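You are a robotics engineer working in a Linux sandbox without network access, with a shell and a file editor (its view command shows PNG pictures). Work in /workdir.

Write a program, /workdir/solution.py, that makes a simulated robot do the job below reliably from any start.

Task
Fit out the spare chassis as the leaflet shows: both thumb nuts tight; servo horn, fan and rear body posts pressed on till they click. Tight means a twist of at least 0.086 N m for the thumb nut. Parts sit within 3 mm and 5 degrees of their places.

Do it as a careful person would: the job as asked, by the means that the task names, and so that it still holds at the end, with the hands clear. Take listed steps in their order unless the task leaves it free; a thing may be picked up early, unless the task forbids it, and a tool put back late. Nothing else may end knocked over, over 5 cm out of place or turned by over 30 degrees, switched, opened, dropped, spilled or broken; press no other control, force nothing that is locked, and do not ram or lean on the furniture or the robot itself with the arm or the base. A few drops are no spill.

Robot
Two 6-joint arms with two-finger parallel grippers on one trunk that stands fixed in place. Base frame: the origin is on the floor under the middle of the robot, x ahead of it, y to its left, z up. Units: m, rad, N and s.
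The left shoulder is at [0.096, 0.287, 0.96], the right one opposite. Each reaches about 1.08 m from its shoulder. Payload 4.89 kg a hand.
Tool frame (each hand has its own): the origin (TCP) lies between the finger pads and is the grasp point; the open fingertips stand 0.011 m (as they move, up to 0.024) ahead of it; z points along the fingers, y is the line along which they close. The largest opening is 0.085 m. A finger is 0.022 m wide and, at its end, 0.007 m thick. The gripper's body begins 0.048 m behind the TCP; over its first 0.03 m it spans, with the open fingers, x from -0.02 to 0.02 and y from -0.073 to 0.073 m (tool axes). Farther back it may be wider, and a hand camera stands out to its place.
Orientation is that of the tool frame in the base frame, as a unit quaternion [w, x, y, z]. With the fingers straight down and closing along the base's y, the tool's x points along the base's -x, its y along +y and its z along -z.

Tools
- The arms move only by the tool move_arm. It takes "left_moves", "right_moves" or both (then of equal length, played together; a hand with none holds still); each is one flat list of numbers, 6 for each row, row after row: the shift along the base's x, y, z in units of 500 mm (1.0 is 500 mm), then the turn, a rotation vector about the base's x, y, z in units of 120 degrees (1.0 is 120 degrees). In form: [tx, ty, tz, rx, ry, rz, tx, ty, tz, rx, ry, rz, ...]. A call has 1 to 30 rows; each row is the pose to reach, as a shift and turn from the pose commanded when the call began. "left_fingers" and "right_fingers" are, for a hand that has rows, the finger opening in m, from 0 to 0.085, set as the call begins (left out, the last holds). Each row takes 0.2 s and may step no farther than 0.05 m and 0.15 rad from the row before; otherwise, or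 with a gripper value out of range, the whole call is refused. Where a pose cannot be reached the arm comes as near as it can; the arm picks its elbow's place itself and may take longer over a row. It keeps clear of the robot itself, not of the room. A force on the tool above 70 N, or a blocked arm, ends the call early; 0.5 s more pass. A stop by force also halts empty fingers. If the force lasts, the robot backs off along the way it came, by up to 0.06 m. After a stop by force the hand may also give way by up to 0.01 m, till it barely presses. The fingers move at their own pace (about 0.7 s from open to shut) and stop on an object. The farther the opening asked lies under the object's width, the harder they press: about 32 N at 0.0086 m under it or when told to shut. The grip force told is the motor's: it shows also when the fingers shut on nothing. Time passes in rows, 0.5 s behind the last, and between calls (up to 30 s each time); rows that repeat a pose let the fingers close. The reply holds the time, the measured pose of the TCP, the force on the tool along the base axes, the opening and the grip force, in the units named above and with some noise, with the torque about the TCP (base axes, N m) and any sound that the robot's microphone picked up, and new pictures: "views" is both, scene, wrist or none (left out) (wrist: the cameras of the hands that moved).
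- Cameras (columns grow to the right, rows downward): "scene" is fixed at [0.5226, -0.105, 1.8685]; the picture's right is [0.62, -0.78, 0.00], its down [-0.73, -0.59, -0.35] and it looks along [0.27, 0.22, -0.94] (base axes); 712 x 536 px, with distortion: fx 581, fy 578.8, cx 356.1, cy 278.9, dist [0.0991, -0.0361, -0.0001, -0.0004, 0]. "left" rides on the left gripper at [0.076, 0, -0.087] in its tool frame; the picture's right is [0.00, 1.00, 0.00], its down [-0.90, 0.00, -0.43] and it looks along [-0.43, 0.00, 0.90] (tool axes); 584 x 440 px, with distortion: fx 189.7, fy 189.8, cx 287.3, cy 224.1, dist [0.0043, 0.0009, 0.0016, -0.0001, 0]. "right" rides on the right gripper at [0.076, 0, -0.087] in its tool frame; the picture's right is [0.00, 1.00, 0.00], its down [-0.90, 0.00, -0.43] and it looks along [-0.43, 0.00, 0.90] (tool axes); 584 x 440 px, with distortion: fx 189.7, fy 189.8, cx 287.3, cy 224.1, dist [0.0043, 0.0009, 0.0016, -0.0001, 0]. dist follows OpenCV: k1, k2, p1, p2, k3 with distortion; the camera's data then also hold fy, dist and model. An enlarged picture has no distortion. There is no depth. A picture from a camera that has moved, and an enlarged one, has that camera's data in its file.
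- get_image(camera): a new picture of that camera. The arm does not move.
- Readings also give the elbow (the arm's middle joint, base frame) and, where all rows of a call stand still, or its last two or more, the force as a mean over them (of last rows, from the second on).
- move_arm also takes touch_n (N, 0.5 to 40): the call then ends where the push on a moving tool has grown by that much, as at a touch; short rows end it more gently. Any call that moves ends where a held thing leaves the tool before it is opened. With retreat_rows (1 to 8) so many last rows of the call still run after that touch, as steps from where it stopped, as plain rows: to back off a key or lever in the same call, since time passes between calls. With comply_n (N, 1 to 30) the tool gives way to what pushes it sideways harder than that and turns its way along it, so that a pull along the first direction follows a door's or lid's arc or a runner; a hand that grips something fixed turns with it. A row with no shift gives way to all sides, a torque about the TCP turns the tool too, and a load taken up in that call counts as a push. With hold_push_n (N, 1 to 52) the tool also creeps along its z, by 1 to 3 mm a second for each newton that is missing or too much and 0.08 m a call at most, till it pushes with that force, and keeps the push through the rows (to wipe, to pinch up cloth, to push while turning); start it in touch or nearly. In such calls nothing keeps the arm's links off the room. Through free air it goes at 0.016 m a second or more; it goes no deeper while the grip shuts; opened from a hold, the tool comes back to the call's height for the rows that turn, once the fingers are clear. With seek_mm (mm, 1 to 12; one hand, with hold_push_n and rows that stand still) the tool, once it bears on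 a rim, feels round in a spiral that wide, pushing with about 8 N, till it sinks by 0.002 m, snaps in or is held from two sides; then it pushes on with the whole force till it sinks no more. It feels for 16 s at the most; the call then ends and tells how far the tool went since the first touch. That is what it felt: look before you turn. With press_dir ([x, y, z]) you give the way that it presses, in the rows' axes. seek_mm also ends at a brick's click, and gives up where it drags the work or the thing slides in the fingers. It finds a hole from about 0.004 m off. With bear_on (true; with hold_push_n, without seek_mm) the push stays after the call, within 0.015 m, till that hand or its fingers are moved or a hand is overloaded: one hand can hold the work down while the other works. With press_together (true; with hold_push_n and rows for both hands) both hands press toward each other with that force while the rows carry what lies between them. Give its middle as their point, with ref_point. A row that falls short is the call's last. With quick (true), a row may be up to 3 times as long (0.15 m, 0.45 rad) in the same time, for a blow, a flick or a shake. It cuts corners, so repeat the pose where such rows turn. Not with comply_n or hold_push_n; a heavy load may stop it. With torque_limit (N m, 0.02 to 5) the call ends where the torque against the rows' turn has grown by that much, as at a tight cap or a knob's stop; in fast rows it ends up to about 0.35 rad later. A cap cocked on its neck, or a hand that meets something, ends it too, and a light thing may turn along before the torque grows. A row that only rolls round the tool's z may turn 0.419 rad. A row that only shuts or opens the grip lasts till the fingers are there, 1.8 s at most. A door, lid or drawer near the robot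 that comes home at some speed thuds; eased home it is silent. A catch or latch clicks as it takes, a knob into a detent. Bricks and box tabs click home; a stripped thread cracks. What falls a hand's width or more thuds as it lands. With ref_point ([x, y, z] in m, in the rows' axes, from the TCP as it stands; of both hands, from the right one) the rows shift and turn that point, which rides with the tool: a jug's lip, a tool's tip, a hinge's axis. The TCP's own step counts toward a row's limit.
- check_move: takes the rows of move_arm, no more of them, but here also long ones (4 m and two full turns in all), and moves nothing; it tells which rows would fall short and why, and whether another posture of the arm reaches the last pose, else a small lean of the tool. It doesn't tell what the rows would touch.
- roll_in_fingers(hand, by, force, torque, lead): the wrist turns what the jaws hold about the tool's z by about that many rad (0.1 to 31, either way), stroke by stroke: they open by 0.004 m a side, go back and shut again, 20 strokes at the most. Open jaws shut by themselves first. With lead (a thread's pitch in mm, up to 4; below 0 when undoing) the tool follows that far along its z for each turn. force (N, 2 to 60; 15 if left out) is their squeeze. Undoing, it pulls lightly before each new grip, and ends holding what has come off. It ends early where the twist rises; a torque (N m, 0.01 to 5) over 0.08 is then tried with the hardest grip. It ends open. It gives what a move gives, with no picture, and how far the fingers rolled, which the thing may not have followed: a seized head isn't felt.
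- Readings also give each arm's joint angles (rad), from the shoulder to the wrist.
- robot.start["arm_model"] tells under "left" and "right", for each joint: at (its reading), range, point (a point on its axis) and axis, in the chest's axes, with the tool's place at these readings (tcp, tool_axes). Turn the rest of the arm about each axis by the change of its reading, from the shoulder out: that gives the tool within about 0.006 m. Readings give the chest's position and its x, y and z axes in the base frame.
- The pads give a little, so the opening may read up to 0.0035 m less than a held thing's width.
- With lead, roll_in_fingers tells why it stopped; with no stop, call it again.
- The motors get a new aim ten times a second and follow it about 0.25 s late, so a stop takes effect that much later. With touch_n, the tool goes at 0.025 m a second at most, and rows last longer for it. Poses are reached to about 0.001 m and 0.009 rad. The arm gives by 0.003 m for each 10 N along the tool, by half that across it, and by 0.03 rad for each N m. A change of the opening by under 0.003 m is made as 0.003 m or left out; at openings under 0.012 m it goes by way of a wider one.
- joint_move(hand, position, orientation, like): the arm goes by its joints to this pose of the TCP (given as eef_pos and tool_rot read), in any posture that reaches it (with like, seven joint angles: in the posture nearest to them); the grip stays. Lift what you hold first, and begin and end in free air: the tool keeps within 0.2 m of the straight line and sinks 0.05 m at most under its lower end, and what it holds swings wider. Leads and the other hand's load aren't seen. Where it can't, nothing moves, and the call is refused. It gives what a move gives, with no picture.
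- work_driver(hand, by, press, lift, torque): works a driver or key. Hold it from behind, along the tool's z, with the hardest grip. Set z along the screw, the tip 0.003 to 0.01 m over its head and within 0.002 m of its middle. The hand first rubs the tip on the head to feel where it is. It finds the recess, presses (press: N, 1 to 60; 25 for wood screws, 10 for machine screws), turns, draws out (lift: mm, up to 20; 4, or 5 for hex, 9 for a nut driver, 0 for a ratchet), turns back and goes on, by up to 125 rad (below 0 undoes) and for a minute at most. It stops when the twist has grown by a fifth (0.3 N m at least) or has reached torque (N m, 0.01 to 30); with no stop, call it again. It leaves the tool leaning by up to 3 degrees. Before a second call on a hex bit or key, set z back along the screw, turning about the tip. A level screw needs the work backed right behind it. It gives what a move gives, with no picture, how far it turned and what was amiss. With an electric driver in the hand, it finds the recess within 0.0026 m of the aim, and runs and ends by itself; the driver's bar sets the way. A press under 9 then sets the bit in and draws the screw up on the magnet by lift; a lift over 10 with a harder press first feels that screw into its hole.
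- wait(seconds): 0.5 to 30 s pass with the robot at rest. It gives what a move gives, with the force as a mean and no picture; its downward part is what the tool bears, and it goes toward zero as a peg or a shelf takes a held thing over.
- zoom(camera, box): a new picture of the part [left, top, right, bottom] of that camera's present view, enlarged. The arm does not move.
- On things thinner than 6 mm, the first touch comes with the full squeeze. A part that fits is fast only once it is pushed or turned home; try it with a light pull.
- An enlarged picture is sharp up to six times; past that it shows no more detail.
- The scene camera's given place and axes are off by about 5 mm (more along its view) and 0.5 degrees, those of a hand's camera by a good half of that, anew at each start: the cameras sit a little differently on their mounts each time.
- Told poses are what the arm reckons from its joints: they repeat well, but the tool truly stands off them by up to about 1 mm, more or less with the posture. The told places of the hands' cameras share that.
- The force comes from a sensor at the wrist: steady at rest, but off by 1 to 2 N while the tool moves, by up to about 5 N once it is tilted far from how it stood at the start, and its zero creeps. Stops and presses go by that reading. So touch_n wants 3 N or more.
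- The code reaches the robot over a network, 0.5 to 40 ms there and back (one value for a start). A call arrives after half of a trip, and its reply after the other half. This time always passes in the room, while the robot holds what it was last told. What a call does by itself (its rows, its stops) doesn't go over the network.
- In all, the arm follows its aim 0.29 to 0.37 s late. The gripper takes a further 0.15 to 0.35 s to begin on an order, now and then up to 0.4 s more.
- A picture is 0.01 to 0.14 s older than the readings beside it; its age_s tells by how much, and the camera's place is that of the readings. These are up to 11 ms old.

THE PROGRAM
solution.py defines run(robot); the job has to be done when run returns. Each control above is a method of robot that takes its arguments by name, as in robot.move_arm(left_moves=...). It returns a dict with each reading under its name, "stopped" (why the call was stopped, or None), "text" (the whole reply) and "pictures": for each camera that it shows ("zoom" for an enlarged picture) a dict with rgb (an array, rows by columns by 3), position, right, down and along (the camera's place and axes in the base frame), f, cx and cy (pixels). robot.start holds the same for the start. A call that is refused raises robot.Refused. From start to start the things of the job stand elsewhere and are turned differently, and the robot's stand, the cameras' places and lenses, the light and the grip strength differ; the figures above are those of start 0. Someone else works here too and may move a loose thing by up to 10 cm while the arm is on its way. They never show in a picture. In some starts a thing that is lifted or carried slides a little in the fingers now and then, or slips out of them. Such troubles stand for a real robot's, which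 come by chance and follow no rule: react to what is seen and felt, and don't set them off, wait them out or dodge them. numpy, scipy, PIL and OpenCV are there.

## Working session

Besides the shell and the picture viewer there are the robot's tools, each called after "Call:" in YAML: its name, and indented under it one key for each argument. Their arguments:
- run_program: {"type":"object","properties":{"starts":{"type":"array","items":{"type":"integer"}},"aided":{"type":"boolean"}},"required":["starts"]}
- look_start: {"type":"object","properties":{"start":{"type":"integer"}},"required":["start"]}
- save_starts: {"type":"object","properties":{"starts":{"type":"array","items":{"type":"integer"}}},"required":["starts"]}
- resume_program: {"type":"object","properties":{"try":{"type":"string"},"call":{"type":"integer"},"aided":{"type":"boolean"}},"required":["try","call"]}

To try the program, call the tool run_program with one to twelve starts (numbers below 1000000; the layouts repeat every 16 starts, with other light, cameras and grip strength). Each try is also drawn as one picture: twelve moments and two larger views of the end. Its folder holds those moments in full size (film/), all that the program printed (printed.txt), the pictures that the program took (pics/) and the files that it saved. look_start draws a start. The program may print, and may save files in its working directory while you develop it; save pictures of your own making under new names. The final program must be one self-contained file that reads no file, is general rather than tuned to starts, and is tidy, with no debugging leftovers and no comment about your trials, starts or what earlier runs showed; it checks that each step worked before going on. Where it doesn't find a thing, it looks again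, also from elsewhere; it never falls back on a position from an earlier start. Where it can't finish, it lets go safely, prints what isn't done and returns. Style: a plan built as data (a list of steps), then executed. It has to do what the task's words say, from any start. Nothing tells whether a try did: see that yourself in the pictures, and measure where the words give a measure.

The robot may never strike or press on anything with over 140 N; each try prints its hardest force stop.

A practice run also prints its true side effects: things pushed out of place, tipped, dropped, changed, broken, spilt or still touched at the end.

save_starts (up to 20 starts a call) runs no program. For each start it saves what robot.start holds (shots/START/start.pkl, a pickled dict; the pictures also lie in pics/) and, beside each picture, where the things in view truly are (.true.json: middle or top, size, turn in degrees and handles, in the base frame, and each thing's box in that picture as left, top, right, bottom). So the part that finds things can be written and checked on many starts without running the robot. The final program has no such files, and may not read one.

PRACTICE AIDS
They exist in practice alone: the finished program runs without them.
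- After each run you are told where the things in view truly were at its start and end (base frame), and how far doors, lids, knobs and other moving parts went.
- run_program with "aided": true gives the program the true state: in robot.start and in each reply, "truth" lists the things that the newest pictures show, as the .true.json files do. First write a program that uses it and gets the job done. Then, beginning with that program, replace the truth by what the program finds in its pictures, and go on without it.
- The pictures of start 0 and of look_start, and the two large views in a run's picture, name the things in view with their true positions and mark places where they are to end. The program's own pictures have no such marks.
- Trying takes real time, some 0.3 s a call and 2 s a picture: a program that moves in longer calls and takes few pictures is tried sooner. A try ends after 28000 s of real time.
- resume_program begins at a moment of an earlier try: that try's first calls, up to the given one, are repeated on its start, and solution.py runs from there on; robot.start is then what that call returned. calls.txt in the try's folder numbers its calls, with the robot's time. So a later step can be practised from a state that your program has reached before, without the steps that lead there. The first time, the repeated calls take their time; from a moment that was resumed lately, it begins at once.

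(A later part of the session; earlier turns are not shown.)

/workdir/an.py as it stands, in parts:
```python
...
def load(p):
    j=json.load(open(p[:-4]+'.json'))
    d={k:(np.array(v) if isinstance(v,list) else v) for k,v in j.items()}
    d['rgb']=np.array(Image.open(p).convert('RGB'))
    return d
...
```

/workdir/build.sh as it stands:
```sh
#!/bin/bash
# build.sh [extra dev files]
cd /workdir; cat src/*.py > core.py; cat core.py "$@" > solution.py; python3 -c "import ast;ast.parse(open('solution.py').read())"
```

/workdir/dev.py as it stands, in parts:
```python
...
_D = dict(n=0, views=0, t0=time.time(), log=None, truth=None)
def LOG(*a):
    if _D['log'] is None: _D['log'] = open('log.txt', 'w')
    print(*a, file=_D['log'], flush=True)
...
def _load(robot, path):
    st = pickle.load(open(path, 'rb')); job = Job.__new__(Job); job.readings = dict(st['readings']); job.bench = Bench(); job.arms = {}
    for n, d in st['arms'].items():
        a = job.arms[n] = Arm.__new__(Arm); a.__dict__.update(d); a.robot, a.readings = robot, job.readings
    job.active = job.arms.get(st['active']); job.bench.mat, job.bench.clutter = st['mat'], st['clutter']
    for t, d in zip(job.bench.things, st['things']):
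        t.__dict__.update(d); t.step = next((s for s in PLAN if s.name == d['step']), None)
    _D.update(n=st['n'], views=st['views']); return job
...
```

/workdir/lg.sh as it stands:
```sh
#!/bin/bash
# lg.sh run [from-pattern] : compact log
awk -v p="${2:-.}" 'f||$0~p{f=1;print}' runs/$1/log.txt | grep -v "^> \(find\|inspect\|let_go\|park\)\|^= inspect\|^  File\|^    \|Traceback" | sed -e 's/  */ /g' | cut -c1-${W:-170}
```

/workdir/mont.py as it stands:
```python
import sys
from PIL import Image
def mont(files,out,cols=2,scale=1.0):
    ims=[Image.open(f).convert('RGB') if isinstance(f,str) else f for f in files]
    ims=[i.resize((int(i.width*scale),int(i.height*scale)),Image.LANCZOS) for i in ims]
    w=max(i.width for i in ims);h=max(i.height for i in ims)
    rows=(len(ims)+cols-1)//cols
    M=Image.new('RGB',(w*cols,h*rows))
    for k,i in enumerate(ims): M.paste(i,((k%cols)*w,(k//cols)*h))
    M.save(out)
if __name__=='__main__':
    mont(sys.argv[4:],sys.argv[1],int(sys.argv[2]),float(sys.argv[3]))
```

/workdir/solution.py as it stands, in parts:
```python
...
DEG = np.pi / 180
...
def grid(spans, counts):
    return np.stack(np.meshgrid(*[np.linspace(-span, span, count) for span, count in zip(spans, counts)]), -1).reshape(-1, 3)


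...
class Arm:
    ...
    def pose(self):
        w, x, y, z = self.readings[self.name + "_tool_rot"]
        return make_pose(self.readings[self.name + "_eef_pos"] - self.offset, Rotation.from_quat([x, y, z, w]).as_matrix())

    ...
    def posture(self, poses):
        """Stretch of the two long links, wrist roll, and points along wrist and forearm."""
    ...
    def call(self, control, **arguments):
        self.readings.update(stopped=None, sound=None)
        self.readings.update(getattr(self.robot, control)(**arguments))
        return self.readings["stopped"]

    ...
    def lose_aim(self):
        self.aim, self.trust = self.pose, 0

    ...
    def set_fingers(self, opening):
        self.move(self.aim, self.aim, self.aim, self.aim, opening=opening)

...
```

```bash
cd /workdir && cat src/60_bench.py src/70_job.py
```

```text
# ---------------------------------------------------------------------------- the plan

@dataclass
class Step:
    """One part to fit: its place on the chassis (mm, degrees) and how it is made fast.

    entry is how far above its place it first meets what takes it, and slide how far it is left
    to slide down its pins where the fingers have no room. A part that sits on
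    another names that one's kind as its base, and its place is then in that one's frame.
    """
    name: str
    kind: Kind
    position: tuple
    entry: float
    fastening: str = "rest"
    yaw: float = 0.0
    base: Kind = CHASSIS
    slide: float = 0.0

    @property
    def place(self):
        return make_pose(np.array(self.position) * MM, spin(self.yaw * DEG))


PLAN = [
    Step("steering servo", SERVO, (-66.1, 45, 3), 12),
    Step("servo horn", HORN, (-10, 0, 36.5), 4.5, "click", base=SERVO),
    Step("speed control", CONTROL, (32.2, 45, 3), 4),
    Step("receiver", RECEIVER, (-15, 45, 3), 4),
    Step("fan", FAN, (0, 0, 18), 3, "click", base=CONTROL),
    Step("front battery pack", PACK, (-36.2, -46.5, 3), 4),
    Step("rear battery pack", PACK, (36.2, -46.5, 3), 4),
    Step("battery strap", STRAP, (0, -46.5, 26), 12),
    Step("front thumb nut", NUT, (-81.1, -46.5, 28.5), 9.5, "screw"),
    Step("rear thumb nut", NUT, (81.1, -46.5, 28.5), 9.5, "screw"),
    Step("foam bumper", BUMPER, (-179.1, 0, 3), 69, slide=9),
    Step("bumper plate", PLATE, (-174.1, 0, 25), 47, yaw=90),
    Step("motor side body post", POST, (158.2, 27, 44), 10, "click"),
    Step("battery side body post", POST, (158.2, -27, 44), 10, "click"),
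]
SEARCH_ORDER = [CHASSIS, WIDE_STAND, NARROW_STAND, BUMPER, PACK, PACK, STRAP, PLATE, SERVO, CONTROL, RECEIVER,
                FAN, HORN, POST, POST, NUT, NUT]


# ---------------------------------------------------------------------------- what is where

@dataclass(eq=False)
class Thing:
    kind: Kind
    pose: np.ndarray = None
    step: Step = None
    held: np.ndarray = None

    @property
    def middle(self):
        return apply(self.pose, self.kind.middle)

    def box(self, margin):
        """Points round the thing, for framing a picture."""
        return (apply(self.pose, self.kind.corners)[:, None] + grid((margin, margin, 0), (2, 2, 1))).reshape(-1, 3)


class Bench:
    """The things on the table, as last seen."""

    def __init__(self):
        self.things = [Thing(kind) for kind in SEARCH_ORDER]
        self.chassis = self.things[0]
        self.mat = None
        self.clutter = np.full(np.array(MAP_SHAPE) // 10, TABLE, np.float32)

    def known(self, *without, near=None):
        """Placed models, from the lowest up; with near, only those about that thing."""
        things = [thing for thing in self.things if thing.pose is not None and thing not in without and (
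            near is None or np.linalg.norm(thing.middle - near.middle) < thing.kind.radius + near.kind.radius + 0.05)]
        things.sort(key=lambda thing: (bool(thing.kind.grips), thing.pose[2, 3]))
        return [(thing.kind.model, thing.pose) for thing in things]

    def relief(self, *without):
        return Relief(self.known(*without), self.clutter)

    def on_table(self, place, margin=0.0):
        return cv2.pointPolygonTest(self.mat, (float(place[0]), float(place[1])), True) > margin

    def base_of(self, step):
        return next(thing for thing in self.things if thing.kind is step.base)

    def place_of(self, step):
        return self.base_of(step).pose @ step.place

    def move_chassis(self, pose):
        change = pose @ inverse(self.chassis.pose)
        for thing in self.things:
            if thing is self.chassis or (thing.step and thing.pose is not None):
                thing.pose = change @ thing.pose

    def map_mat(self, views):
        places = []
        for view in views:
            teal = cv2.erode((view.colours[LABELS["mat"]] > 0.5).astype(np.uint8), np.ones((7, 7), np.uint8))
            places.append(view.on_plane(np.argwhere(teal)[::7, ::-1], TABLE)[:, :2])
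        self.mat = cv2.convexHull(np.concatenate(places).astype(np.float32))

    def map_clutter(self, views):
        """Takes all the back of the table for a wall where no view shows it free."""
        places = np.moveaxis(np.indices(self.clutter.shape), 0, -1) * 10 * MM + MAP_CORNER + 5 * MM
        places = np.dstack([places, np.full(self.clutter.shape, TABLE)])
        free = places[..., 0] < BACK_OF_TABLE + 0.04
        for view in views:
            pixels = view.project(places)
            columns, rows = np.moveaxis(np.clip(pixels, 0, view.size - 1).astype(int), -1, 0)
            free |= view.shows(pixels) & ~Evidence(view, self.known(), 0.07).clutter[rows, columns]
        self.clutter[:] = np.where(free, TABLE, TABLE + 0.35)

    def resting_places(self, relief, kind, finishers, towards):
        """Poses, upright on the bare mat, where a part can be taken again with the fingers straight down."""
        spots = grid((0.16, 0.5, 0), (17, 51, 1)) + [0.78, 0.15, TABLE]
        spots = spots[[self.on_table(spot, kind.radius * 0.6 + 0.025) for spot in spots]]
        hands = np.array([make_pose(spot, DOWN) for spot in spots])
        spots = spots[np.min([arm.posture(hands)[0] for arm in finishers], 0) < 0.76]
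        footprint = grid((*kind.size[:2] / 2 + 0.022, 0), (13, 13, 1)) + kind.middle * [1, 1, 0]
        poses = []
        for rotation in turns_about_z(24):
            bare = spots[(relief.coarse[cells(spots[:, None] + footprint @ rotation.T, 10)] < TABLE + MM).all(1)]
            chosen = []
            for spot in bare[np.argsort(np.linalg.norm(bare - towards, axis=1))]:
                if len(chosen) < 14 and all(np.linalg.norm(spot - other) > 0.07 for other in chosen):
                    chosen.append(spot)
            poses += [make_pose(spot, rotation) for spot in chosen]
        return poses

    def route(self, arms, part, step):
        """The best way on for a part, and whether it leads to the part's place or to a stop on the mat."""
        kind, relief, place = part.kind, self.relief(part), self.place_of(step)
        places = [place @ make_pose(UP * step.slide * MM, symmetry) for symmetry in kind.symmetries]
        lean_limit = (1 if step.fastening == "screw" else 40 if kind is POST else 16) * DEG
        lift = CARRY_HEIGHT - place[2, 3] + 0.01

        def cheapest(routes):
            return min(filter(None, routes), key=lambda route: route.cost, default=None)

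        def direct(pose):
            return cheapest(best_route(arm, relief, kind, pose, places, 0, lean_limit, 0.1, lift) for arm in arms)

        route = direct(part.pose)
        if route or kind is POST:
            return route, True
        above = make_pose(place[:3, 3] + UP * lift, DOWN)
        finishers = [arm for arm in arms if arm.posture(above)[0] < MAX_STRETCH] or arms
        rests = self.resting_places(relief, kind, finishers, (part.middle + place[:3, 3]) / 2)
        for tilt in (0, 15, 30, 90)[:1 if tilt_of(part.pose) < 45 * DEG else 3 if tilt_of(part.pose) < 115 * DEG else 4]:
            tips = [turn(axis * s * tilt * DEG) for axis in np.eye(3)[:2] for s in BOTH][:4 if tilt else 1]
            for _ in range(3):
                targets = [rest @ make_pose(-UP * (kind.corners @ tip[2]).min(), tip) for rest in rests for tip in tips]
                costs = [2 * np.linalg.norm(target[:3, 3] - place[:3, 3]) for target in targets]
                route = targets and cheapest(best_route(arm, relief, kind, part.pose, targets, costs, 62 * DEG, 0.02, 0.09)
                                             for arm in arms)
                if not route:
                    break
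                if tilt or direct(route.target):
                    return route, False
                rests = [rest for rest in rests if difference(rest, route.target)[0] > 0.04]
        return None, False



# ---------------------------------------------------------------------------- doing the job

PARKING = {"right": make_pose((0.55, -0.5, 1.1), DOWN), "left": make_pose((0.55, 0.6, 1.1), DOWN)}
SURVEY = (("right", -0.22), ("left", 0.15), ("left", 0.52))
SQUEEZE = 9 * MM
SLIPS = [(slide * MM, swung * DEG) for slide in (0, 4) for swung in (0, 8, -8)]


class Job:
    """The arms, what they know of the bench, and the moves that every step is made of."""

    def __init__(self, robot):
        self.readings = dict(robot.start)
        self.arms = {name: Arm(robot, name, self.readings) for name in PARKING}
        self.bench = Bench()
        self.active = None

    # ------------------------------------------------------------------------ getting about

    def go(self, arm, goal, opening=None, load=None):
        """Takes a hand to a pose by a free way, with the other arm parked."""
        if self.active not in (None, arm):
            self.park(self.active)
        self.active = arm
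        gaps = {round(gap / MM) for gap in (arm.width, opening) if gap is not None}
        points = [part for gap in gaps for part in hand_points(gap)[1:]]
        if load:
            points += [apply(load.held, solid.surface(7 * MM)) for solid in load.kind.model if solid.has_body]
        way = way_to(arm, self.bench.relief(load), goal, thinned(np.concatenate(points)))
        if opening is not None and way[0][2, 3] > arm.aim[2, 3] + MM:
            arm.travel(way[0])
        arm.travel(*way, opening=opening)

    def park(self, arm):
        self.active = arm
        self.go(arm, PARKING[arm.name])
        self.active = None

    # ------------------------------------------------------------------------ looking

    def calibrate(self, arm):
        """Finds how the hand's camera sits, from its own finger pads."""
        views = []
        for opening in (0.06, 0.025):
            arm.set_fingers(opening)
            pads = np.concatenate([solid.corners for solid in finger_model(opening) if solid.exact])
            views.append(arm.look(apply(arm.pose, np.r_[pads + 8 * MM, pads - [8 * MM, 8 * MM, 0]])))
        error, share = mount_error(views)
        if share < 0.7:
            raise Trouble(f"the {arm.name} camera does not show its fingers")
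        arm.mount_error = error

    def overview(self):
        """Pictures of the whole table."""
        views = []
        for name, y in SURVEY:
            arm, pose = self.arms[name], make_pose((0.816, y, 1.073), DOWN)
            self.go(arm, pose, WIDE_OPEN)
            if np.array_equal(arm.mount_error, np.eye(4)):
                self.calibrate(arm)
                arm.set_fingers(WIDE_OPEN)
            views.append(arm.look(grid((0.27, 0.3, 0), (2, 2, 1)) + [0.84, y, TABLE]))
        return views

    def survey(self):
        """Finds every thing on the table."""
        bench, views = self.bench, self.overview()
        bench.map_mat(views)
        for thing in bench.things:
            self.search(thing, views, False)
        bench.map_clutter(views)

    def search(self, thing, views, tumbled):
        largest = 0.07 if thing.kind.grips else 1 if thing.kind is CHASSIS else 0.12
        evidence = [Evidence(view, self.bench.known(thing), largest) for view in views]
        quality, pose = search(thing.kind, evidence, self.bench.on_table, tumbled)
        if quality > 0.08:
            thing.pose = pose
        return quality

    def inspect(self, part):
        """Looks at a loose part from near by; tells whether it is there."""
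        relief = self.bench.relief()
        longest = part.pose[:3, part.kind.size[:2].argmax()]
        baseline = unit(np.cross(UP, longest)) if abs(longest[2]) < 0.9 else np.array([0.0, 1.0, 0.0])
        arms = sorted(self.arms.values(), key=lambda arm: np.linalg.norm(arm.base - part.middle) - 0.1 * (arm is self.active))
        for arm in arms:
            pair = viewpoints(arm, relief, part.middle, baseline)
            if pair is None:
                continue
            evidence = []
            for pose in sorted(pair, key=lambda pose: difference(pose, arm.aim)[0]):
                self.go(arm, pose, WIDE_OPEN)
                evidence.append(Evidence(arm.look(part.box(0.02)), self.bench.known(part)))
            merit, pose = locate(part.kind, evidence, part.pose, self.bench.known(part, near=part), 0.012)
            if merit > 0.65:
                part.pose = pose
                return True
            return False
        return False

    def find(self, part):
        """Makes sure where a loose part is, searching for it if need be."""
        if part.pose is not None and self.inspect(part):
            return
        views = self.overview()
        for tumbled in (False, True):
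            part.pose = None
            self.search(part, views, tumbled)
            if part.pose is not None and self.inspect(part):
                return
        part.pose = None
        raise Trouble(f"the {part.kind.name} was not found")

    def sight(self, view, thing, *without):
        """A thing in a view, with what may hide it there."""
        others = self.bench.known(thing, *without, near=thing) + [(finger_model(view.width), view.hand)]
        return view, thing.kind.model, others

    def fit_chassis(self, view):
        chassis = self.bench.chassis
        pose, share = fit_edges([self.sight(view, chassis)], chassis.pose, (3, 3, 0.3, 0.05, 0.05, 0.5), 3 * MM,
                                levelled(chassis.pose, TABLE))
        self.bench.move_chassis(pose)
        return share

    def fit_held(self, view, part):
        """Finds how the part sits in the fingers, where it may have slid or swung."""
        sights, axes = [self.sight(view, part)], view.hand[:3, :3]
        expected = view.hand @ part.held
        pose, share = fit_edges(sights, expected, (0.7, 0.2, 0.25, 0.2, 0.4, 0.3), 2 * MM, axes=axes)
        pinch = apply(view.hand, UP * (fingertip(view.width) - 5 * MM))
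        for slide, swung in SLIPS:
            start = make_pose(pinch - UP * slide, turn(axes[:, 1] * swung)) @ shifted(expected, -pinch)
            other = fit_edges(sights, start, (2, 0.2, 3, 0.2, 5, 0.3), axes=axes)
            if other[1] - 0.08 > share:
                pose, share = other[0], other[1] - 0.08
        part.pose, part.held = pose, inverse(view.hand) @ pose
        return share

    # ------------------------------------------------------------------------ handling

    def pick(self, part, route):
        arm = route.arm
        part.pose = route.source
        hand = part.pose @ route.grasp
        back = unit(UP - hand[:3, 1] * hand[2, 1])
        self.go(arm, shifted(hand, back * 0.05), route.opening)
        view = arm.look(part.box(0.01))
        pose, share = fit_edges([self.sight(view, part)], part.pose, (2, 2, 0.2, 0.3, 0.3, 2))
        if share < 0.45:
            raise Trouble(f"the {part.kind.name} is no longer where it was")
        part.pose, hand = pose, pose @ route.grasp
        arm.travel(shifted(hand, back * 0.035))
        arm.move(hand, stride=5 * MM, touch_n=4)
        if arm.pose[2, 3] > hand[2, 3] + 1.5 * MM:
            raise Trouble(f"the fingers met something on the way to the {part.kind.name}")
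        part.held = inverse(arm.pose) @ part.pose
        part.held[1, 3] = inverse(route.grasp)[1, 3]
        arm.set_fingers(route.width - SQUEEZE)
        if not route.width - 5 * MM < arm.width < route.width + 2 * MM:
            raise Trouble(f"the fingers did not close on the {part.kind.name}")
        if arm.move(raised(arm.aim, 0.015), stride=5 * MM):
            raise Trouble(f"the {part.kind.name} did not come up")

    def let_go(self, arm, part, opening):
        part.pose, part.held = arm.pose @ part.held, None
        arm.set_fingers(opening)
        arm.travel(raised(arm.aim, 0.035), stride=0.015)

    def set_down(self, part, route):
        """Leaves a part on the mat, to take it again another way."""
        arm = route.arm
        self.go(arm, raised(route.target @ inverse(part.held), 0.03), load=part)
        self.fit_held(arm.look(apply(arm.pose @ part.held, part.kind.corners), 3), part)
        hand = route.target @ inverse(part.held)
        arm.travel(raised(hand, 0.015))
        arm.lower(hand[2, 3] - 3 * MM, 3)
        self.let_go(arm, part, route.release)

    def line_up(self, part, route, step):
        """Brings a held part right over its place; gives its turn about the upright there."""
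        arm, bench = route.arm, self.bench
        turned = make_pose(rotation=bench.place_of(step)[:3, :3].T @ route.target[:3, :3])

        def hand_at(height):
            return raised(bench.place_of(step) @ turned, height * MM) @ inverse(part.held)

        self.go(arm, hand_at(step.entry + 22), load=part)
        for _ in range(4):
            part.pose = arm.pose @ part.held
            around = grid((0.06, 0.06, 0), (2, 2, 1)) + bench.place_of(step)[:3, 3]
            view = arm.look(np.r_[part.box(0.004), around])
            shares = self.fit_held(view, part), self.fit_chassis(view)
            if step.base is not CHASSIS:
                base = bench.base_of(step)
                base.pose = fit_edges([self.sight(view, base)], base.pose, (1, 1, 0.2, 0.2, 0.2, 1.5))[0]
            goal = hand_at(step.entry + 8)
            arm.travel(goal)
            if difference(view.hand, goal)[0] < 0.006:
                return turned
        raise Trouble(f"the {step.name} could not be lined up")

    def height_left(self, arm, part, step):
        return (arm.pose @ part.held)[2, 3] - self.bench.place_of(step)[2, 3]

    def rest(self, arm, part, step):
        arm.lower(arm.pose[2, 3] - self.height_left(arm, part, step) + (step.slide or -2) * MM)

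    def click(self, arm, part, step):
        arm.lower(arm.pose[2, 3] - self.height_left(arm, part, step) - 2 * MM)
        for push in (10, 16, 22, 30):
            arm.move(*[arm.aim] * 4, hold_push_n=push, press_dir=[0, 0, -1])
            if "snap" in arm.readings["text"]:
                break

    def screw(self, arm, part, step):
        arm.lower(arm.pose[2, 3] - self.height_left(arm, part, step) - 2 * MM)
        for by in (1.0, 3.0, 6.0, 31, 31):
            arm.call("roll_in_fingers", hand=arm.name, by=by, lead=0.7, torque=0.12)
            arm.lose_aim()

    def fit(self, step):
        loose = [thing for thing in self.bench.things if thing.kind is step.kind and not thing.step]
        part = min(loose, key=lambda thing: thing.pose is None)
        for _ in range(4):
            self.find(part)
            route, final = self.bench.route(list(self.arms.values()), part, step)
            if not route:
                raise Trouble(f"there is no way to take the {step.name}")
            self.pick(part, route)
            if final:
                break
            self.set_down(part, route)
        turned = self.line_up(part, route, step)
        getattr(self, step.fastening)(route.arm, part, step)
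        self.let_go(route.arm, part, route.release)
        part.step, part.pose = step, self.bench.place_of(step) @ turned
        view = route.arm.look(part.box(0.015))
        fit_edges([self.sight(view, part)], part.pose, (1, 1, 1, 1, 1, 2))


def run(robot):
    job = Job(robot)
    job.survey()
    for step in PLAN:
        job.fit(step)
    job.park(job.active)
```

```bash
cd /workdir && cat dev.py o.py sv.py dv.py; ls runs; ls start0/pics
```

```text
# ======== development harness
import pickle, time, traceback, functools, os, io
np.set_printoptions(precision=2, suppress=True, linewidth=200)
_D = dict(n=0, views=0, t0=time.time(), log=None, truth=None)
def LOG(*a):
    if _D['log'] is None: _D['log'] = open('log.txt', 'w')
    print(*a, file=_D['log'], flush=True)
def _pp(p): return '%s T%.1f y%.1f' % ((p[:3, 3] * 1000).round(1), tilt_of(p) / DEG, np.arctan2(p[1, 0], p[0, 0]) / DEG)
_call = Arm.call
def _call2(self, control, **a):
    r = _call(self, control, **a); _D['n'] += 1; R = self.readings
    if control != 'zoom':
        o = ' '.join(str(len(v) // 6) if k.endswith('moves') else '%s=%s' % (k.replace('left_', '').replace('right_', '')[:5], np.round(v, 4).tolist() if not isinstance(v, (str, bool)) else v) for k, v in a.items() if k not in ('hand', 'press_dir'))
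        if control != 'wait' or r or R.get('sound'):
            LOG('  #%d %.0fs %s %s -> %s L%.0f F%s Mz%.2f w%.1f g%.0f' % (_D['n'], R['t'], control[:4], o, (self.pose[:3, 3] * 1000).round(1), lean_of(self.pose) / DEG,
                self.force.round(1), R[self.name + '_moment'][2], self.width * 1000, R[self.name + '_grasp_force']), 'TOUCH' if r and 'as much as was asked' in r else r or '',
                ' | '.join(l for l in R['text'].split('\n') if l and not l.startswith(('t:', 'left_', 'right_', 'chest', 'left joints', 'right joints', 'stopped in row'))), {k: R[k] for k in R if 'heard' in k or 'sound' in k and R[k]} or '')
    return r
Arm.call = _call2
_look = Arm.look
def _look2(self, *a, **k):
    v = _look(self, *a, **k); v.index = _D['views']; _D['views'] += 1
    d = dict(v.__dict__); d['rgb'] = cv2.imencode('.png', v.rgb)[1]; d['truth'] = self.readings.get('truth'); d['call'] = _D['n']
    d['things'] = [(t.kind.name, t.pose, t.held, t.step and t.step.name) for t in _D['job'].bench.things]
    os.makedirs('views', exist_ok=True); pickle.dump(d, open('views/%03d.pkl' % v.index, 'wb'))
    LOG('  view %d zoom %.1f' % (v.index, v.focal / 190))
    return v
Arm.look = _look2
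def _show(x):
    if isinstance(x, Thing): return x.kind.name
    if isinstance(x, Step): return x.name
    if isinstance(x, Arm): return x.name
    if isinstance(x, Kind): return x.name
    if isinstance(x, View): return 'v%d' % x.index
    if isinstance(x, Route): return '%s c%.1f lean %.0f/%.0f w%.0f/%.0f/%.0f' % (x.arm.name, x.cost, lean_of(x.source @ x.grasp) / DEG, lean_of(x.target @ x.grasp) / DEG, x.width / MM, x.opening / MM, x.release / MM)
    if isinstance(x, np.ndarray) and x.shape == (4, 4): return _pp(x)
    if isinstance(x, (float, np.floating)): return '%.3g' % x
    if isinstance(x, (bool, np.bool_, int, str)) or x is None: return str(x)
    if isinstance(x, tuple): return ' '.join(map(_show, x))
    return ''
def _trace(f, before=False):
    @functools.wraps(f)
    def g(*a, **k):
        if before: LOG('>', f.__name__, *map(_show, a))
        t = time.process_time()
        try: r = f(*a, **k)
        except Trouble as e:
            LOG('!', f.__name__, e); raise
        if not before or r is not None: LOG('=', f.__name__, *map(_show, a), '->', _show(r), '[%.0fs]' % (time.process_time() - t) if time.process_time() - t > 2 else '')
        return r
    return g
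for _n in [n for n in vars(Job) if callable(getattr(Job, n)) and n not in ('__init__', 'go', 'sight', 'height_left', 'search', 'fit_held', 'fit_chassis')]:
    setattr(Job, _n, _trace(getattr(Job, _n), True))
Bench.route = _trace(Bench.route); locate = _trace(locate); search = _trace(search); mount_error = _trace(mount_error)
_fe = fit_edges
def fit_edges(sights, pose, *a, **k):
    p, s = _fe(sights, pose, *a, **k)
    import sys
    who = sys._getframe(1).f_code.co_name
    if who not in ('<listcomp>', 'refine', 'mount_error', 'fit_held'):
        ax = k.get('axes', np.eye(3))
        name = next((t.kind.name for t in _D['job'].bench.things if t.kind.model is sights[0][1]), '?')
        LOG('  fit %s %s share %.2f d%s r%s -> %s' % (who, name, s, ((p - pose)[:3, 3] @ ax * 1000).round(2), (turn_vector(p[:3, :3] @ pose[:3, :3].T) @ ax / DEG).round(2), _pp(p)))
    return p, s
_fh = Job.fit_held
def _fh2(self, view, part):
    h = part.held; s = _fh(self, view, part); g = part.held
    LOG('  held %s share %.2f d%s r%s' % (part.kind.name, s, ((g - h)[:3, 3] * 1000).round(2), (turn_vector(g[:3, :3] @ h[:3, :3].T) / DEG).round(2))); return s
Job.fit_held = _fh2
_hl = Job.height_left
def _hl2(self, *a):
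    r = _hl(self, *a); LOG('  left %.1f' % (r * 1000)); return r
Job.height_left = _hl2
def _save(job, tag):
    st = dict(n=_D['n'], views=_D['views'], active=job.active and job.active.name, mat=job.bench.mat, clutter=job.bench.clutter,
              things=[{k: (v.name if k == 'step' and v else v) for k, v in vars(t).items() if k != 'kind'} for t in job.bench.things],
              arms={n: {k: v for k, v in vars(a).items() if k not in ('robot', 'readings')} for n, a in job.arms.items()},
              readings={k: v for k, v in job.readings.items() if k != 'pictures'})
    os.makedirs('states', exist_ok=True); pickle.dump(st, open('states/%s.pkl' % tag, 'wb')); LOG('STATE', tag, 'call', _D['n'])
def _load(robot, path):
    st = pickle.load(open(path, 'rb')); job = Job.__new__(Job); job.readings = dict(st['readings']); job.bench = Bench(); job.arms = {}
    for n, d in st['arms'].items():
        a = job.arms[n] = Arm.__new__(Arm); a.__dict__.update(d); a.robot, a.readings = robot, job.readings
    job.active = job.arms.get(st['active']); job.bench.mat, job.bench.clutter = st['mat'], st['clutter']
    for t, d in zip(job.bench.things, st['things']):
        t.__dict__.update(d); t.step = next((s for s in PLAN if s.name == d['step']), None)
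    _D.update(n=st['n'], views=st['views']); return job
RESUME, UNTIL, SKIP = None, 99, ()
def run(robot):
    try:
        if RESUME:
            job = _D['job'] = _load(robot, '/workdir/runs/%s/states/%d.pkl' % RESUME)
        else:
            job = _D['job'] = Job(robot); job.survey()
        for i, step in enumerate(PLAN):
            if (RESUME[1] if RESUME else 0) <= i < UNTIL and i not in SKIP:
                _save(job, i); job.fit(step)
        _save(job, min(UNTIL, 14))
        job.park(job.active)
    except Exception:
        LOG(traceback.format_exc()); print(traceback.format_exc()[-150:])
    print('real %.0f cpu %.0f robot %.0f calls %d' % (time.time() - _D['t0'], time.process_time(), job.readings['t'], _D['n']))
SKIP=(0,1,2,3,4,5,6,9)
# sv.py run out cols scale idx[:name] ...
from dv import *
run=sys.argv[1];I=[]
for a in sys.argv[4:]:
    i,_,n=a.partition(':');v=V(run,int(i))
    I.append(draw(v,[x for m in n.split(',') for x in nxt(run,int(i),m)] if n else [],float(sys.argv[3])))
mont(I,'v/a.png',int(sys.argv[2]))
from core import *
import pickle,json,glob,sys
from PIL import Image
from mont import mont
np.set_printoptions(precision=3,suppress=True,linewidth=200)
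def loadv(run):
    out=[]
    for d in pickle.load(open(run+'/log.pkl','rb')):
        v=View.__new__(View);v.__dict__.update(d);v.mat_rgb=d.get("mat_rgb",mat_colour(v.rgb,MAT_RGB/2));out.append(v)
    return out
def gam(im,g=.7): return (255*(im/255.)**g).astype(np.uint8)
def truth(s): return json.load(open(f'shots/{s%16}/pics/000_scene.true.json'))['things']
def draw(v,items,scale=1.5,crop=False):
    im=cv2.resize(gam(v.rgb),None,fx=scale,fy=scale,interpolation=cv2.INTER_CUBIC);Q=[]
    for model,pose in items:
        p,t=v.outline(model,pose,[],max(.0008,3*v.depth(pose[:3,3])/v.focal/scale));q=(v.project(apply(pose,p))+.5)*scale-.5;Q.append(q)
        for u in q: cv2.circle(im,tuple((u*16).astype(int)),12,(255,0,255),-1,cv2.LINE_AA,4)
    if crop and len(Q[0]):
        lo=np.maximum(Q[0].min(0)-30,0).astype(int);hi=(Q[0].max(0)+30).astype(int);im=im[lo[1]:hi[1],lo[0]:hi[0]]
    return Image.fromarray(im)
KINDS={'spare chassis':CHASSIS,'saddle pack':PACK,'battery strap':STRAP,'steering servo':SERVO,'radio receiver':RECEIVER,'speed control':CONTROL,'foam bumper':BUMPER,'bumper plate':PLATE,'thumb nut':NUT,'body post':POST,'servo horn':HORN,'cooling fan':FAN}
def true_poses(s,T=None):
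    out=[];T=T or truth(s);ys=[t for t in truth(s) if 'post' in t['name']][0]['centre'][1]
    out+=[(WIDE_STAND,make_pose((.82,ys+.0195,.74)),0),(NARROW_STAND,make_pose((.8,ys+.53,.74)),0)]
    for t in T:
        k=KINDS[t['name']];R=spin(t['yaw']*DEG);c=np.array(t['centre'])-R@k.middle
        if abs(c[2]-.74)<.0012 or k is CHASSIS: c[2]=.74
        out.append((k,make_pose(c,R),t['tilt']))
    return out
def err(k,p,q):
    a=min(difference(p,q@make_pose(rotation=S))[1] for S in k.symmetries)
    return np.linalg.norm(apply(p,k.middle)-apply(q,k.middle))*1000,a/DEG
BY={k.name:k for k in (CHASSIS,WIDE_STAND,NARROW_STAND,SERVO,HORN,CONTROL,RECEIVER,FAN,PACK,STRAP,NUT,BUMPER,PLATE,POST)}
def V(run,i):
    d=pickle.load(open(f'runs/{run}/views/{i:03d}.pkl','rb'));v=View.__new__(View);v.__dict__.update(d);v.rgb=cv2.imdecode(d['rgb'],1);return v
def nxt(run,i,name):
    """poses of things as the following view remembers them"""
    try: w=V(run,i+1)
    except Exception: w=V(run,i)
    return [(BY[n].model,p) for n,p,h,s in w.things if name in n and p is not None]
002_start1
003_start0
004_start4
005_start0
006_start6
007_start10
007_start11
007_start12
007_start14
007_start3
008_start4
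009_start4
010_start9
011_start0
011_start1
011_start15
011_start25
011_start4
011_start8
012_start0
013_start0
014_start0
015_start0
016_start0
017_start0
018_start0
019_start16
000_left.json
000_left.png
000_right.json
000_right.png
000_scene.json
000_scene.png
```

View /workdir/start0/pics/000_scene.png

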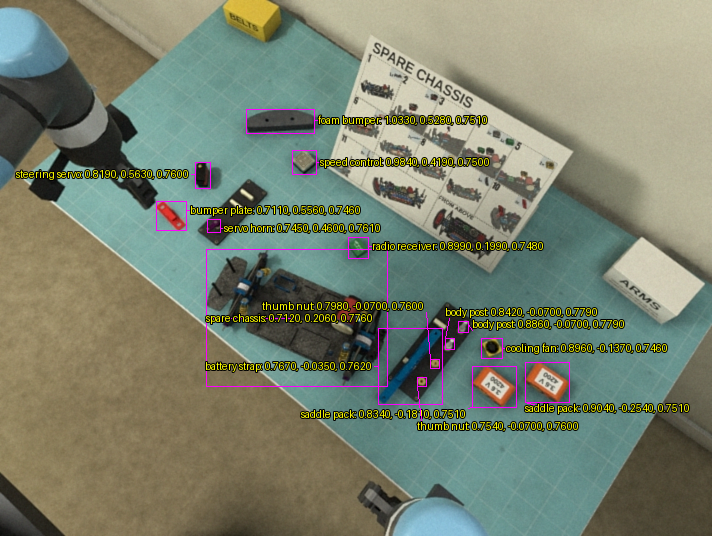

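```bash
cd /workdir && W=260 ./lg.sh 019_start16 "STATE 8" | head -60; ls runs/019_start16 runs/019_start16/film; cat shots/0/pics/000_scene.true.json | head -c 2500
```

```text
STATE 8 call 49
> fit front thumb nut
 #50 118s move 7 finge=0.085 -> [816.5 -32.1 860.3] L0 F[-0.3 0.1 0.2] Mz-0.01 w85.1 g0 
 view 13 zoom 6.0
 #53 121s move 3 finge=0.085 -> [ 785. -115.7 860.6] L0 F[-0.5 0. 1. ] Mz-0.02 w85.1 g0 
 view 14 zoom 6.0
= locate thumb nut [797.1 -71.1 755. ] T0.0 y-20.8 0.012 -> 0.967 [797.7 -70.8 754.5] T2.8 y-8.2 
= route thumb nut front thumb nut -> left c1.0 lean 3/0 w16/28/24 True 
> pick thumb nut left c1.0 lean 3/0 w16/28/24
 #56 126s move 3 finge=0.028 -> [797.2 -69.1 831.8] L3 F[-0.6 0.2 0.2] Mz-0.02 w28.4 g0 
 view 15 zoom 6.0
 fit pick thumb nut share 0.85 d[-0.07 -0.17 -0.01] r[ 0.01 -0.02 0.14] -> [797.6 -71. 754.5] T2.8 y-23.1
 #59 128s move 1 -> [797. -69.3 817. ] L3 F[ 0.2 -0.3 0.3] Mz0.01 w28.4 g0 
 #60 130s move 8 touch=4 -> [796.9 -70.5 781.7] L3 F[-0.8 0.2 -0.3] Mz0.02 w28.4 g0 
 #61 132s move 4 finge=0.007 -> [796.9 -70.5 781.7] L3 F[-1. 0.3 -0.6] Mz0.01 w16.0 g29 
 #62 134s move 4 -> [797. -70.4 796.4] L3 F[-0.8 0. -0.2] Mz-0.01 w16.0 g29 
> line_up thumb nut left c1.0 lean 3/0 w16/28/24 front thumb nut
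 #63 137s move 13 -> [650.4 256.1 827.3] L0 F[-0.5 -0.6 -0.3] Mz0.00 w16.0 g29 
 view 16 zoom 2.6
 held thumb nut share 0.91 d[ 0.29 -0.09 0.02] r[-0.01 -0.02 0. ]
 fit fit_chassis chassis share 0.86 d[ 0.73 -0.32 -0.2 ] r[-0.02 0.03 0.2 ] -> [715.9 188.8 739.6] T0.0 y-75.7
 #66 139s move 1 -> [651.2 255. 812.6] L0 F[-0.2 -0.4 0.4] Mz0.00 w16.0 g29 
 view 17 zoom 2.4
 held thumb nut share 0.81 d[-0.01 -0.08 0. ] r[-0.01 -0.03 -0. ]
 fit fit_chassis chassis share 0.86 d[-0.49 -0.09 0.15] r[-0. -0.01 -0.03] -> [715.4 188.8 739.7] T0.0 y-75.8
 #69 142s move 1 -> [650.9 255.2 812.7] L1 F[ 0.2 -0.8 0. ] Mz0.00 w16.0 g29 
= line_up thumb nut left c1.0 lean 3/0 w16/28/24 front thumb nut -> [0. 0. 0.] T0.0 y15.0 
> screw left thumb nut front thumb nut
 left 17.2
 #70 144s move 7 touch=4.0 -> [650.5 255.1 800.6] L1 F[ 0.3 -0.4 0.9] Mz0.01 w15.7 g29 TOUCH 
 #71 150s roll by=1.0 lead=0.7 torqu=0.12 -> [649.8 255.5 800.4] L1 F[-0.3 0.4 0.4] Mz0.00 w24.8 g0 fingers rolled: 0.995 | strokes: 1 
 #72 174s roll by=3.0 lead=0.7 torqu=0.12 -> [650. 255.8 801. ] L1 F[-0.3 0.6 0.5] Mz-0.02 w24.5 g0 fingers rolled: 3.002 | strokes: 3 
 #73 237s roll by=6.0 lead=0.7 torqu=0.12 -> [650. 260.6 806.4] L0 F[0.4 0.7 0.5] Mz0.00 w0.0 g28 the grip shut on nothing fingers rolled: 4.904 | strokes: 4 | stopped: the grip shut on nothing 
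 #74 239s roll by=31 lead=0.7 torqu=0.12 -> [650. 260.6 806.4] L0 F[0.6 0.8 0.5] Mz0.01 w0.0 g27 the jaws are shut, and hold nothing fingers rolled: 0.0 | strokes: 0 | stopped: the jaws are shut, and hold nothing 
 #75 241s roll by=31 lead=0.7 torqu=0.12 -> [650. 260.6 806.4] L0 F[0.4 0.5 0.3] Mz0.01 w0.0 g28 the jaws are shut, and hold nothing fingers rolled: 0.0 | strokes: 0 | stopped: the jaws are shut, and hold nothing 
 #76 243s move 4 finge=0.024 -> [650. 260.6 806.4] L0 F[ 0.2 0.3 -0.9] Mz0.00 w23.9 g0 
 #77 244s move 3 -> [650. 260.3 841.2] L0 F[-0.5 0. -0.4] Mz-0.01 w23.9 g0 
 view 18 zoom 6.0
 fit fit thumb nut share 0.50 d[ 0.75 -0.43 0.13] r[ 0.02 -0.01 0.02] -> [651.1 255.5 768.4] T0.0 y-60.7
STATE 10 call 79
> fit foam bumper
 #80 251s move 16 finge=0.085 -> [961.1 492.5 844.4] L24 F[-3.1 0.4 0.8] Mz-0.05 w85.1 g0 
 view 19 zoom 3.5
 #83 254s move 4 finge=0.085 -> [1027.5 553.5 844.3] L24 F[-2.1 1. 0.2] Mz-0.09 w85.1 g0 
 view 20 zoom 2.6
= locate foam bumper [1030.8 526.6 740. ] T0.0 y-137.8 0.012 -> 1.04 [1032. 527.3 739.8] T0.0 y-137.5 
= route foam bumper foam bumper -> left c2.5 lean 37/38 w42/54/50 False [3s]
> pick foam bumper left c2.5 lean 37/38 w42/54/50
 #86 261s move 10 finge=0.054 -> [1028.5 532.2 815.7] L38 F[-3. 0.8 -1.9] Mz0.14 w54.4 g0 
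 view 21 zoom 2.2
 fit pick foam bumper share 0.94 d[-0.04 0.22 -0.27] r[0.03 0.07 0.01] -> [1032. 527.5 739.5] T0.1 y-137.5
 #89 263s move 1 -> [1028.3 532. 800.2] L37 F[-2.4 1.3 -2.1] Mz0.08 w54.4 g0 
 #90 266s move 8 touch=4 -> [1028.2 532.1 764.8] L37 F[-3.4 1. -2.3] Mz0.16 w54.4 g0 
 #91 268s move 4 finge=0.033 -> [1028.1 532.2 765. ] L37 F[-2.7 1.3 -1.4] Mz0.11 w35.3 g6 
! pick the fingers did not close on the foam bumper
! fit the fingers did not close on the foam bumper
<run_path>.Trouble: the fingers did not close on the foam bumper

runs/019_start16:
calls.txt
film
film.png
log.txt
pics
printed.txt
solution.py
states
views

runs/019_start16/film:
00_0s.png
01_12s.png
02_23s.png
03_28s.png
04_90s.png
05_102s.png
06_118s.png
07_134s.png
08_150s.png
09_174s.png
10_251s.png
11_268s.png
{"time_s": 0.0, "things": [{"name": "spare chassis", "centre": [0.712, 0.206, 0.776], "size": [0.364, 0.188, 0.072], "yaw": -76.0, "tilt": 0, "foot_top_z": [0.74, 0.812], "box": [206, 249, 387, 386]}, {"name": "saddle pack", "centre": [0.904, -0.254, 0.751], "size": [0.069, 0.045, 0.023], "yaw": 92.0, "tilt": 0, "foot_top_z": [0.74, 0.763], "box": [525, 362, 569, 402]}, {"name": "saddle pack", "centre": [0.834, -0.181, 0.751], "size": [0.069, 0.045, 0.023], "yaw": 89.0, "tilt": 0, "foot_top_z": [0.74, 0.763], "box": [472, 366, 516, 407]}, {"name": "battery strap", "centre": [0.767, -0.035, 0.762], "size": [0.18, 0.018, 0.012], "yaw": -1.0, "tilt": 0, "foot_top_z": [0.756, 0.768], "box": [378, 328, 442, 404]}, {"name": "steering servo", "centre": [0.819, 0.563, 0.76], "size": [0.054, 0.02, 0.041], "yaw": -142.0, "tilt": 0, "foot_top_z": [0.74, 0.781], "box": [195, 162, 210, 188]}, {"name": "radio receiver", "centre": [0.899, 0.199, 0.748], "size": [0.034, 0.026, 0.017], "yaw": -107.0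, "tilt": 0, "foot_top_z": [0.74, 0.757], "box": [348, 237, 368, 258]}, {"name": "speed control", "centre": [0.984, 0.419, 0.75], "size": [0.038, 0.036, 0.021], "yaw": 82.0, "tilt": 0, "foot_top_z": [0.74, 0.761], "box": [292, 150, 316, 174]}, {"name": "foam bumper", "centre": [1.033, 0.528, 0.751], "size": [0.042, 0.148, 0.022], "yaw": -138.0, "tilt": 0, "foot_top_z": [0.74, 0.762], "box": [246, 109, 314, 133]}, {"name": "bumper plate", "centre": [0.711, 0.556, 0.746], "size": [0.078, 0.022, 0.012], "yaw": -98.0, "tilt": 0, "foot_top_z": [0.74, 0.752], "box": [156, 201, 186, 230]}, {"name": "thumb nut", "centre": [0.754, -0.07, 0.76], "size": [0.016, 0.016, 0.011], "yaw": -90.0, "tilt": 0, "foot_top_z": [0.754, 0.765], "box": [417, 377, 426, 386]}, {"name": "body post", "centre": [0.842, -0.07, 0.779], "size": [0.012, 0.012, 0.063], "yaw": -90.0, "tilt": 0, "foot_top_z": [0.747, 0.81], "box": [445, 338, 454, 349]}, {"name": "thumb nut", "centre": [0.798, -0.07, 0.76], "size": [0.016, 0.016, 0.011], "yaw": -90.0, "tilt": 0, "foot_top_z": [0.754, 0.765], "box": [430, 359, 439, 368]}, {"name": "body post", "centre": [0.886, -0.07, 0.779], "size": [0.012, 0.012, 0.063], "yaw": -90.0, "tilt": 0, "foot_top_z": [0.747, 0.81], "box": [458, 321, 468, 332]}, {"name": "servo horn", "centre": [0.745, 0.46, 0.761], "size": [0.015, 0.032, 0.011], "yaw": -90.0, "tilt": 0, "foot_top_z": [0.756, 0.767], "box": [207, 219, 220, 232]}, {"name": "cooling fan", "centre": [0.896, -0.137, 0.746], "siz
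```

```bash
cd /workdir && python3 -c "
import pickle
s=pickle.load(open('shots/0/start.pkl','rb'))
print(s['arm_model']['left']['range'], s['arm_model']['left'].keys())
"; sed -n 60,80p runs/019_start16/calls.txt | cut -c1-250; tail -5 runs/019_start16/printed.txt
```

```text
[[-2.96706, 2.96706], [-1.65806, 1.95477], [0.0, 0.0], [0.03491, 2.86234], [-1.15192, 4.76475], [-2.96706, 2.96706], [-3.05433, 3.05433]] dict_keys(['at', 'range', 'point', 'axis', 'slides', 'tcp', 'tool_axes'])
60 130.0 s move_arm
61 132.1 s move_arm
62 133.5 s move_arm
63 137.0 s move_arm
64 138.0 s wait
65 138.0 s zoom
66 139.2 s move_arm
67 140.2 s wait
68 140.2 s zoom
69 141.6 s move_arm
70 143.5 s move_arm
71 150.0 s roll_in_fingers
72 173.8 s roll_in_fingers
73 236.6 s roll_in_fingers
74 238.8 s roll_in_fingers
75 240.9 s roll_in_fingers
76 243.0 s move_arm
77 244.3 s move_arm
78 245.3 s wait
79 245.3 s zoom
80 250.7 s move_arm
486, in pick
    raise Trouble(f"the fingers did not close on the {part.kind.name}")
<run_path>.Trouble: the fingers did not close on the foam bumper

real 526 cpu 87 robot 268 calls 91
```

```bash
cd /workdir && python3 -c "
from PIL import Image
from mont import mont
import glob
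I=[Image.open(f) for f in sorted(glob.glob('runs/019_start16/film/*'))[7:11]]
print(I[0].size)
mont(I,'v/a.png',2)"
```

```text
(640, 400)
```

```bash
cd /workdir && ls -l --time-style=full-iso runs/011_*/printed.txt runs/011_*/solution.py runs/007_*/printed.txt | awk '{print $7,$9}'; tail -qn1 runs/011_*/printed.txt; cat > o.py <<'E'
def run(robot):
    job = _D['job'] = _load(robot, '/workdir/runs/019_start16/states/8.pkl'); job.readings.update(robot.start)
    arm = job.arms['left']; arm.lose_aim(); _D['views'] = 0
    stud = np.array([0.6508, 0.2552, 0.775])
    def look():
        arm.look(grid((0.02,0.02,0.01),(2,2,2)) + stud)
        LOG('truth', [(t['name'], t['centre'], t['yaw'], t['tilt'], t['foot_top_z']) for t in job.readings.get('truth', {}).get('things', []) if 'nut' in t['name'] or 'chassis' in t['name']] if isinstance(job.readings.get('truth'), dict) else [(t['name'], t['centre'], t['yaw'], t['tilt'], t['foot_top_z']) for t in job.readings.get('truth') or [] if 'nut' in t['name'] or 'chassis' in t['name']])
    def roll(angle, **o):
        n = int(abs(angle) / 0.4) + 1
        z = arm.pose[:3, 2]
        rows = np.array([np.r_[0, 0, 0, z * angle * (i + 1) / n / (120 * DEG)] for i in range(n)])
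        arm.call('move_arm', left_moves=rows.ravel().tolist(), **o); arm.lose_aim()
        LOG('   roll %.0f joint %.2f' % (arm.posture(arm.pose)[1] / DEG, job.readings['left_joint angles'][-1]), np.round(job.readings['left_moment'], 3))
    LOG(job.readings['left_joint angles'], arm.posture(arm.pose)[1] / DEG)
    look()
    try:
        for k in range(3):
            j = job.readings['left_joint angles'][-1]
            for i in range(2):
                roll(0.8, hold_push_n=4, torque_limit=0.06)
            look()
            arm.set_fingers(0.024); look()
            roll(-1.6)
            arm.set_fingers(0.007)
        arm.set_fingers(0.024); look()
    except Exception:
        LOG(traceback.format_exc())
E
./build.sh dev.py o.py
```

```text
10:38:12.936582988 runs/007_start10/printed.txt
10:40:31.912576747 runs/007_start11/printed.txt
10:37:45.800584207 runs/007_start12/printed.txt
10:37:45.416584224 runs/007_start14/printed.txt
10:37:46.408584179 runs/007_start3/printed.txt
11:09:44.268942651 runs/011_start0/printed.txt
11:09:43.770644559 runs/011_start0/solution.py
11:09:46.061375459 runs/011_start1/printed.txt
11:09:45.506707646 runs/011_start1/solution.py
11:09:44.931611376 runs/011_start15/printed.txt
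11:09:44.420787137 runs/011_start15/solution.py
11:10:17.142432178 runs/011_start25/printed.txt
11:10:16.618672002 runs/011_start25/solution.py
11:10:15.528496647 runs/011_start4/printed.txt
11:10:14.995402373 runs/011_start4/solution.py
11:09:43.484498086 runs/011_start8/printed.txt
11:09:42.950173977 runs/011_start8/solution.py
```

Call:
resume_program:
  try: "019_start16"
  call: 70
  aided: true

```text
start 16: the program ran to its end; ended at 179 s after 32 calls; force stops 0; side effects: none; picture: runs/020_start16/film.png
truly, at the start (base frame, m): spare chassis middle [0.712, 0.206, 0.776], turned -76.0 degrees; saddle pack middle [0.904, -0.254, 0.751], turned 92.0 degrees; saddle pack middle [0.834, -0.181, 0.751], turned 89.0 degrees; battery strap middle [0.767, -0.035, 0.762], turned -1.0 degrees; steering servo middle [0.819, 0.563, 0.76], turned -142.0 degrees; radio receiver middle [0.899, 0.199, 0.748], turned -107.0 degrees; speed control middle [0.984, 0.419, 0.75], turned 82.0 degrees; foam bumper middle [1.033, 0.528, 0.751], turned -138.0 degrees; bumper plate middle [0.711, 0.556, 0.746], turned -98.0 degrees; thumb nut middle [0.754, -0.07, 0.76], turned -90.0 degrees; body post middle [0.842, -0.07, 0.779], turned -90.0 degrees; thumb nut middle [0.798, -0.07, 0.76], turned -90.0 degrees; body post middle [0.886, -0.07, 0.779], turned -90.0 degrees; servo horn middle [0.745, 0.46, 0.761], turned -90.0 degrees; cooling fan middle [0.896, -0.137, 0.746], turned 62.0 degrees
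truly, at the end (base frame, m): spare chassis middle [0.712, 0.206, 0.776], turned -76.0 degrees; saddle pack middle [0.904, -0.254, 0.751], turned 92.0 degrees; saddle pack middle [0.834, -0.181, 0.751], turned 89.0 degrees; battery strap middle [0.671, 0.179, 0.771], turned -76.0 degrees; steering servo middle [0.819, 0.563, 0.76], turned -142.0 degrees; radio receiver middle [0.899, 0.199, 0.748], turned -107.0 degrees; speed control middle [0.984, 0.419, 0.75], turned 82.0 degrees; foam bumper middle [1.033, 0.528, 0.751], turned -138.0 degrees; bumper plate middle [0.711, 0.556, 0.746], turned -98.0 degrees; thumb nut middle [0.754, -0.07, 0.76], turned -90.0 degrees; body post middle [0.842, -0.07, 0.779], turned -90.0 degrees; thumb nut middle [0.651, 0.257, 0.778], turned -48.0 degrees; body post middle [0.886, -0.07, 0.779], turned -90.0 degrees; servo horn middle [0.745, 0.46, 0.761], turned -90.0 degrees; cooling fan middle [0.896, -0.137, 0.746], turned 62.0 degrees
```

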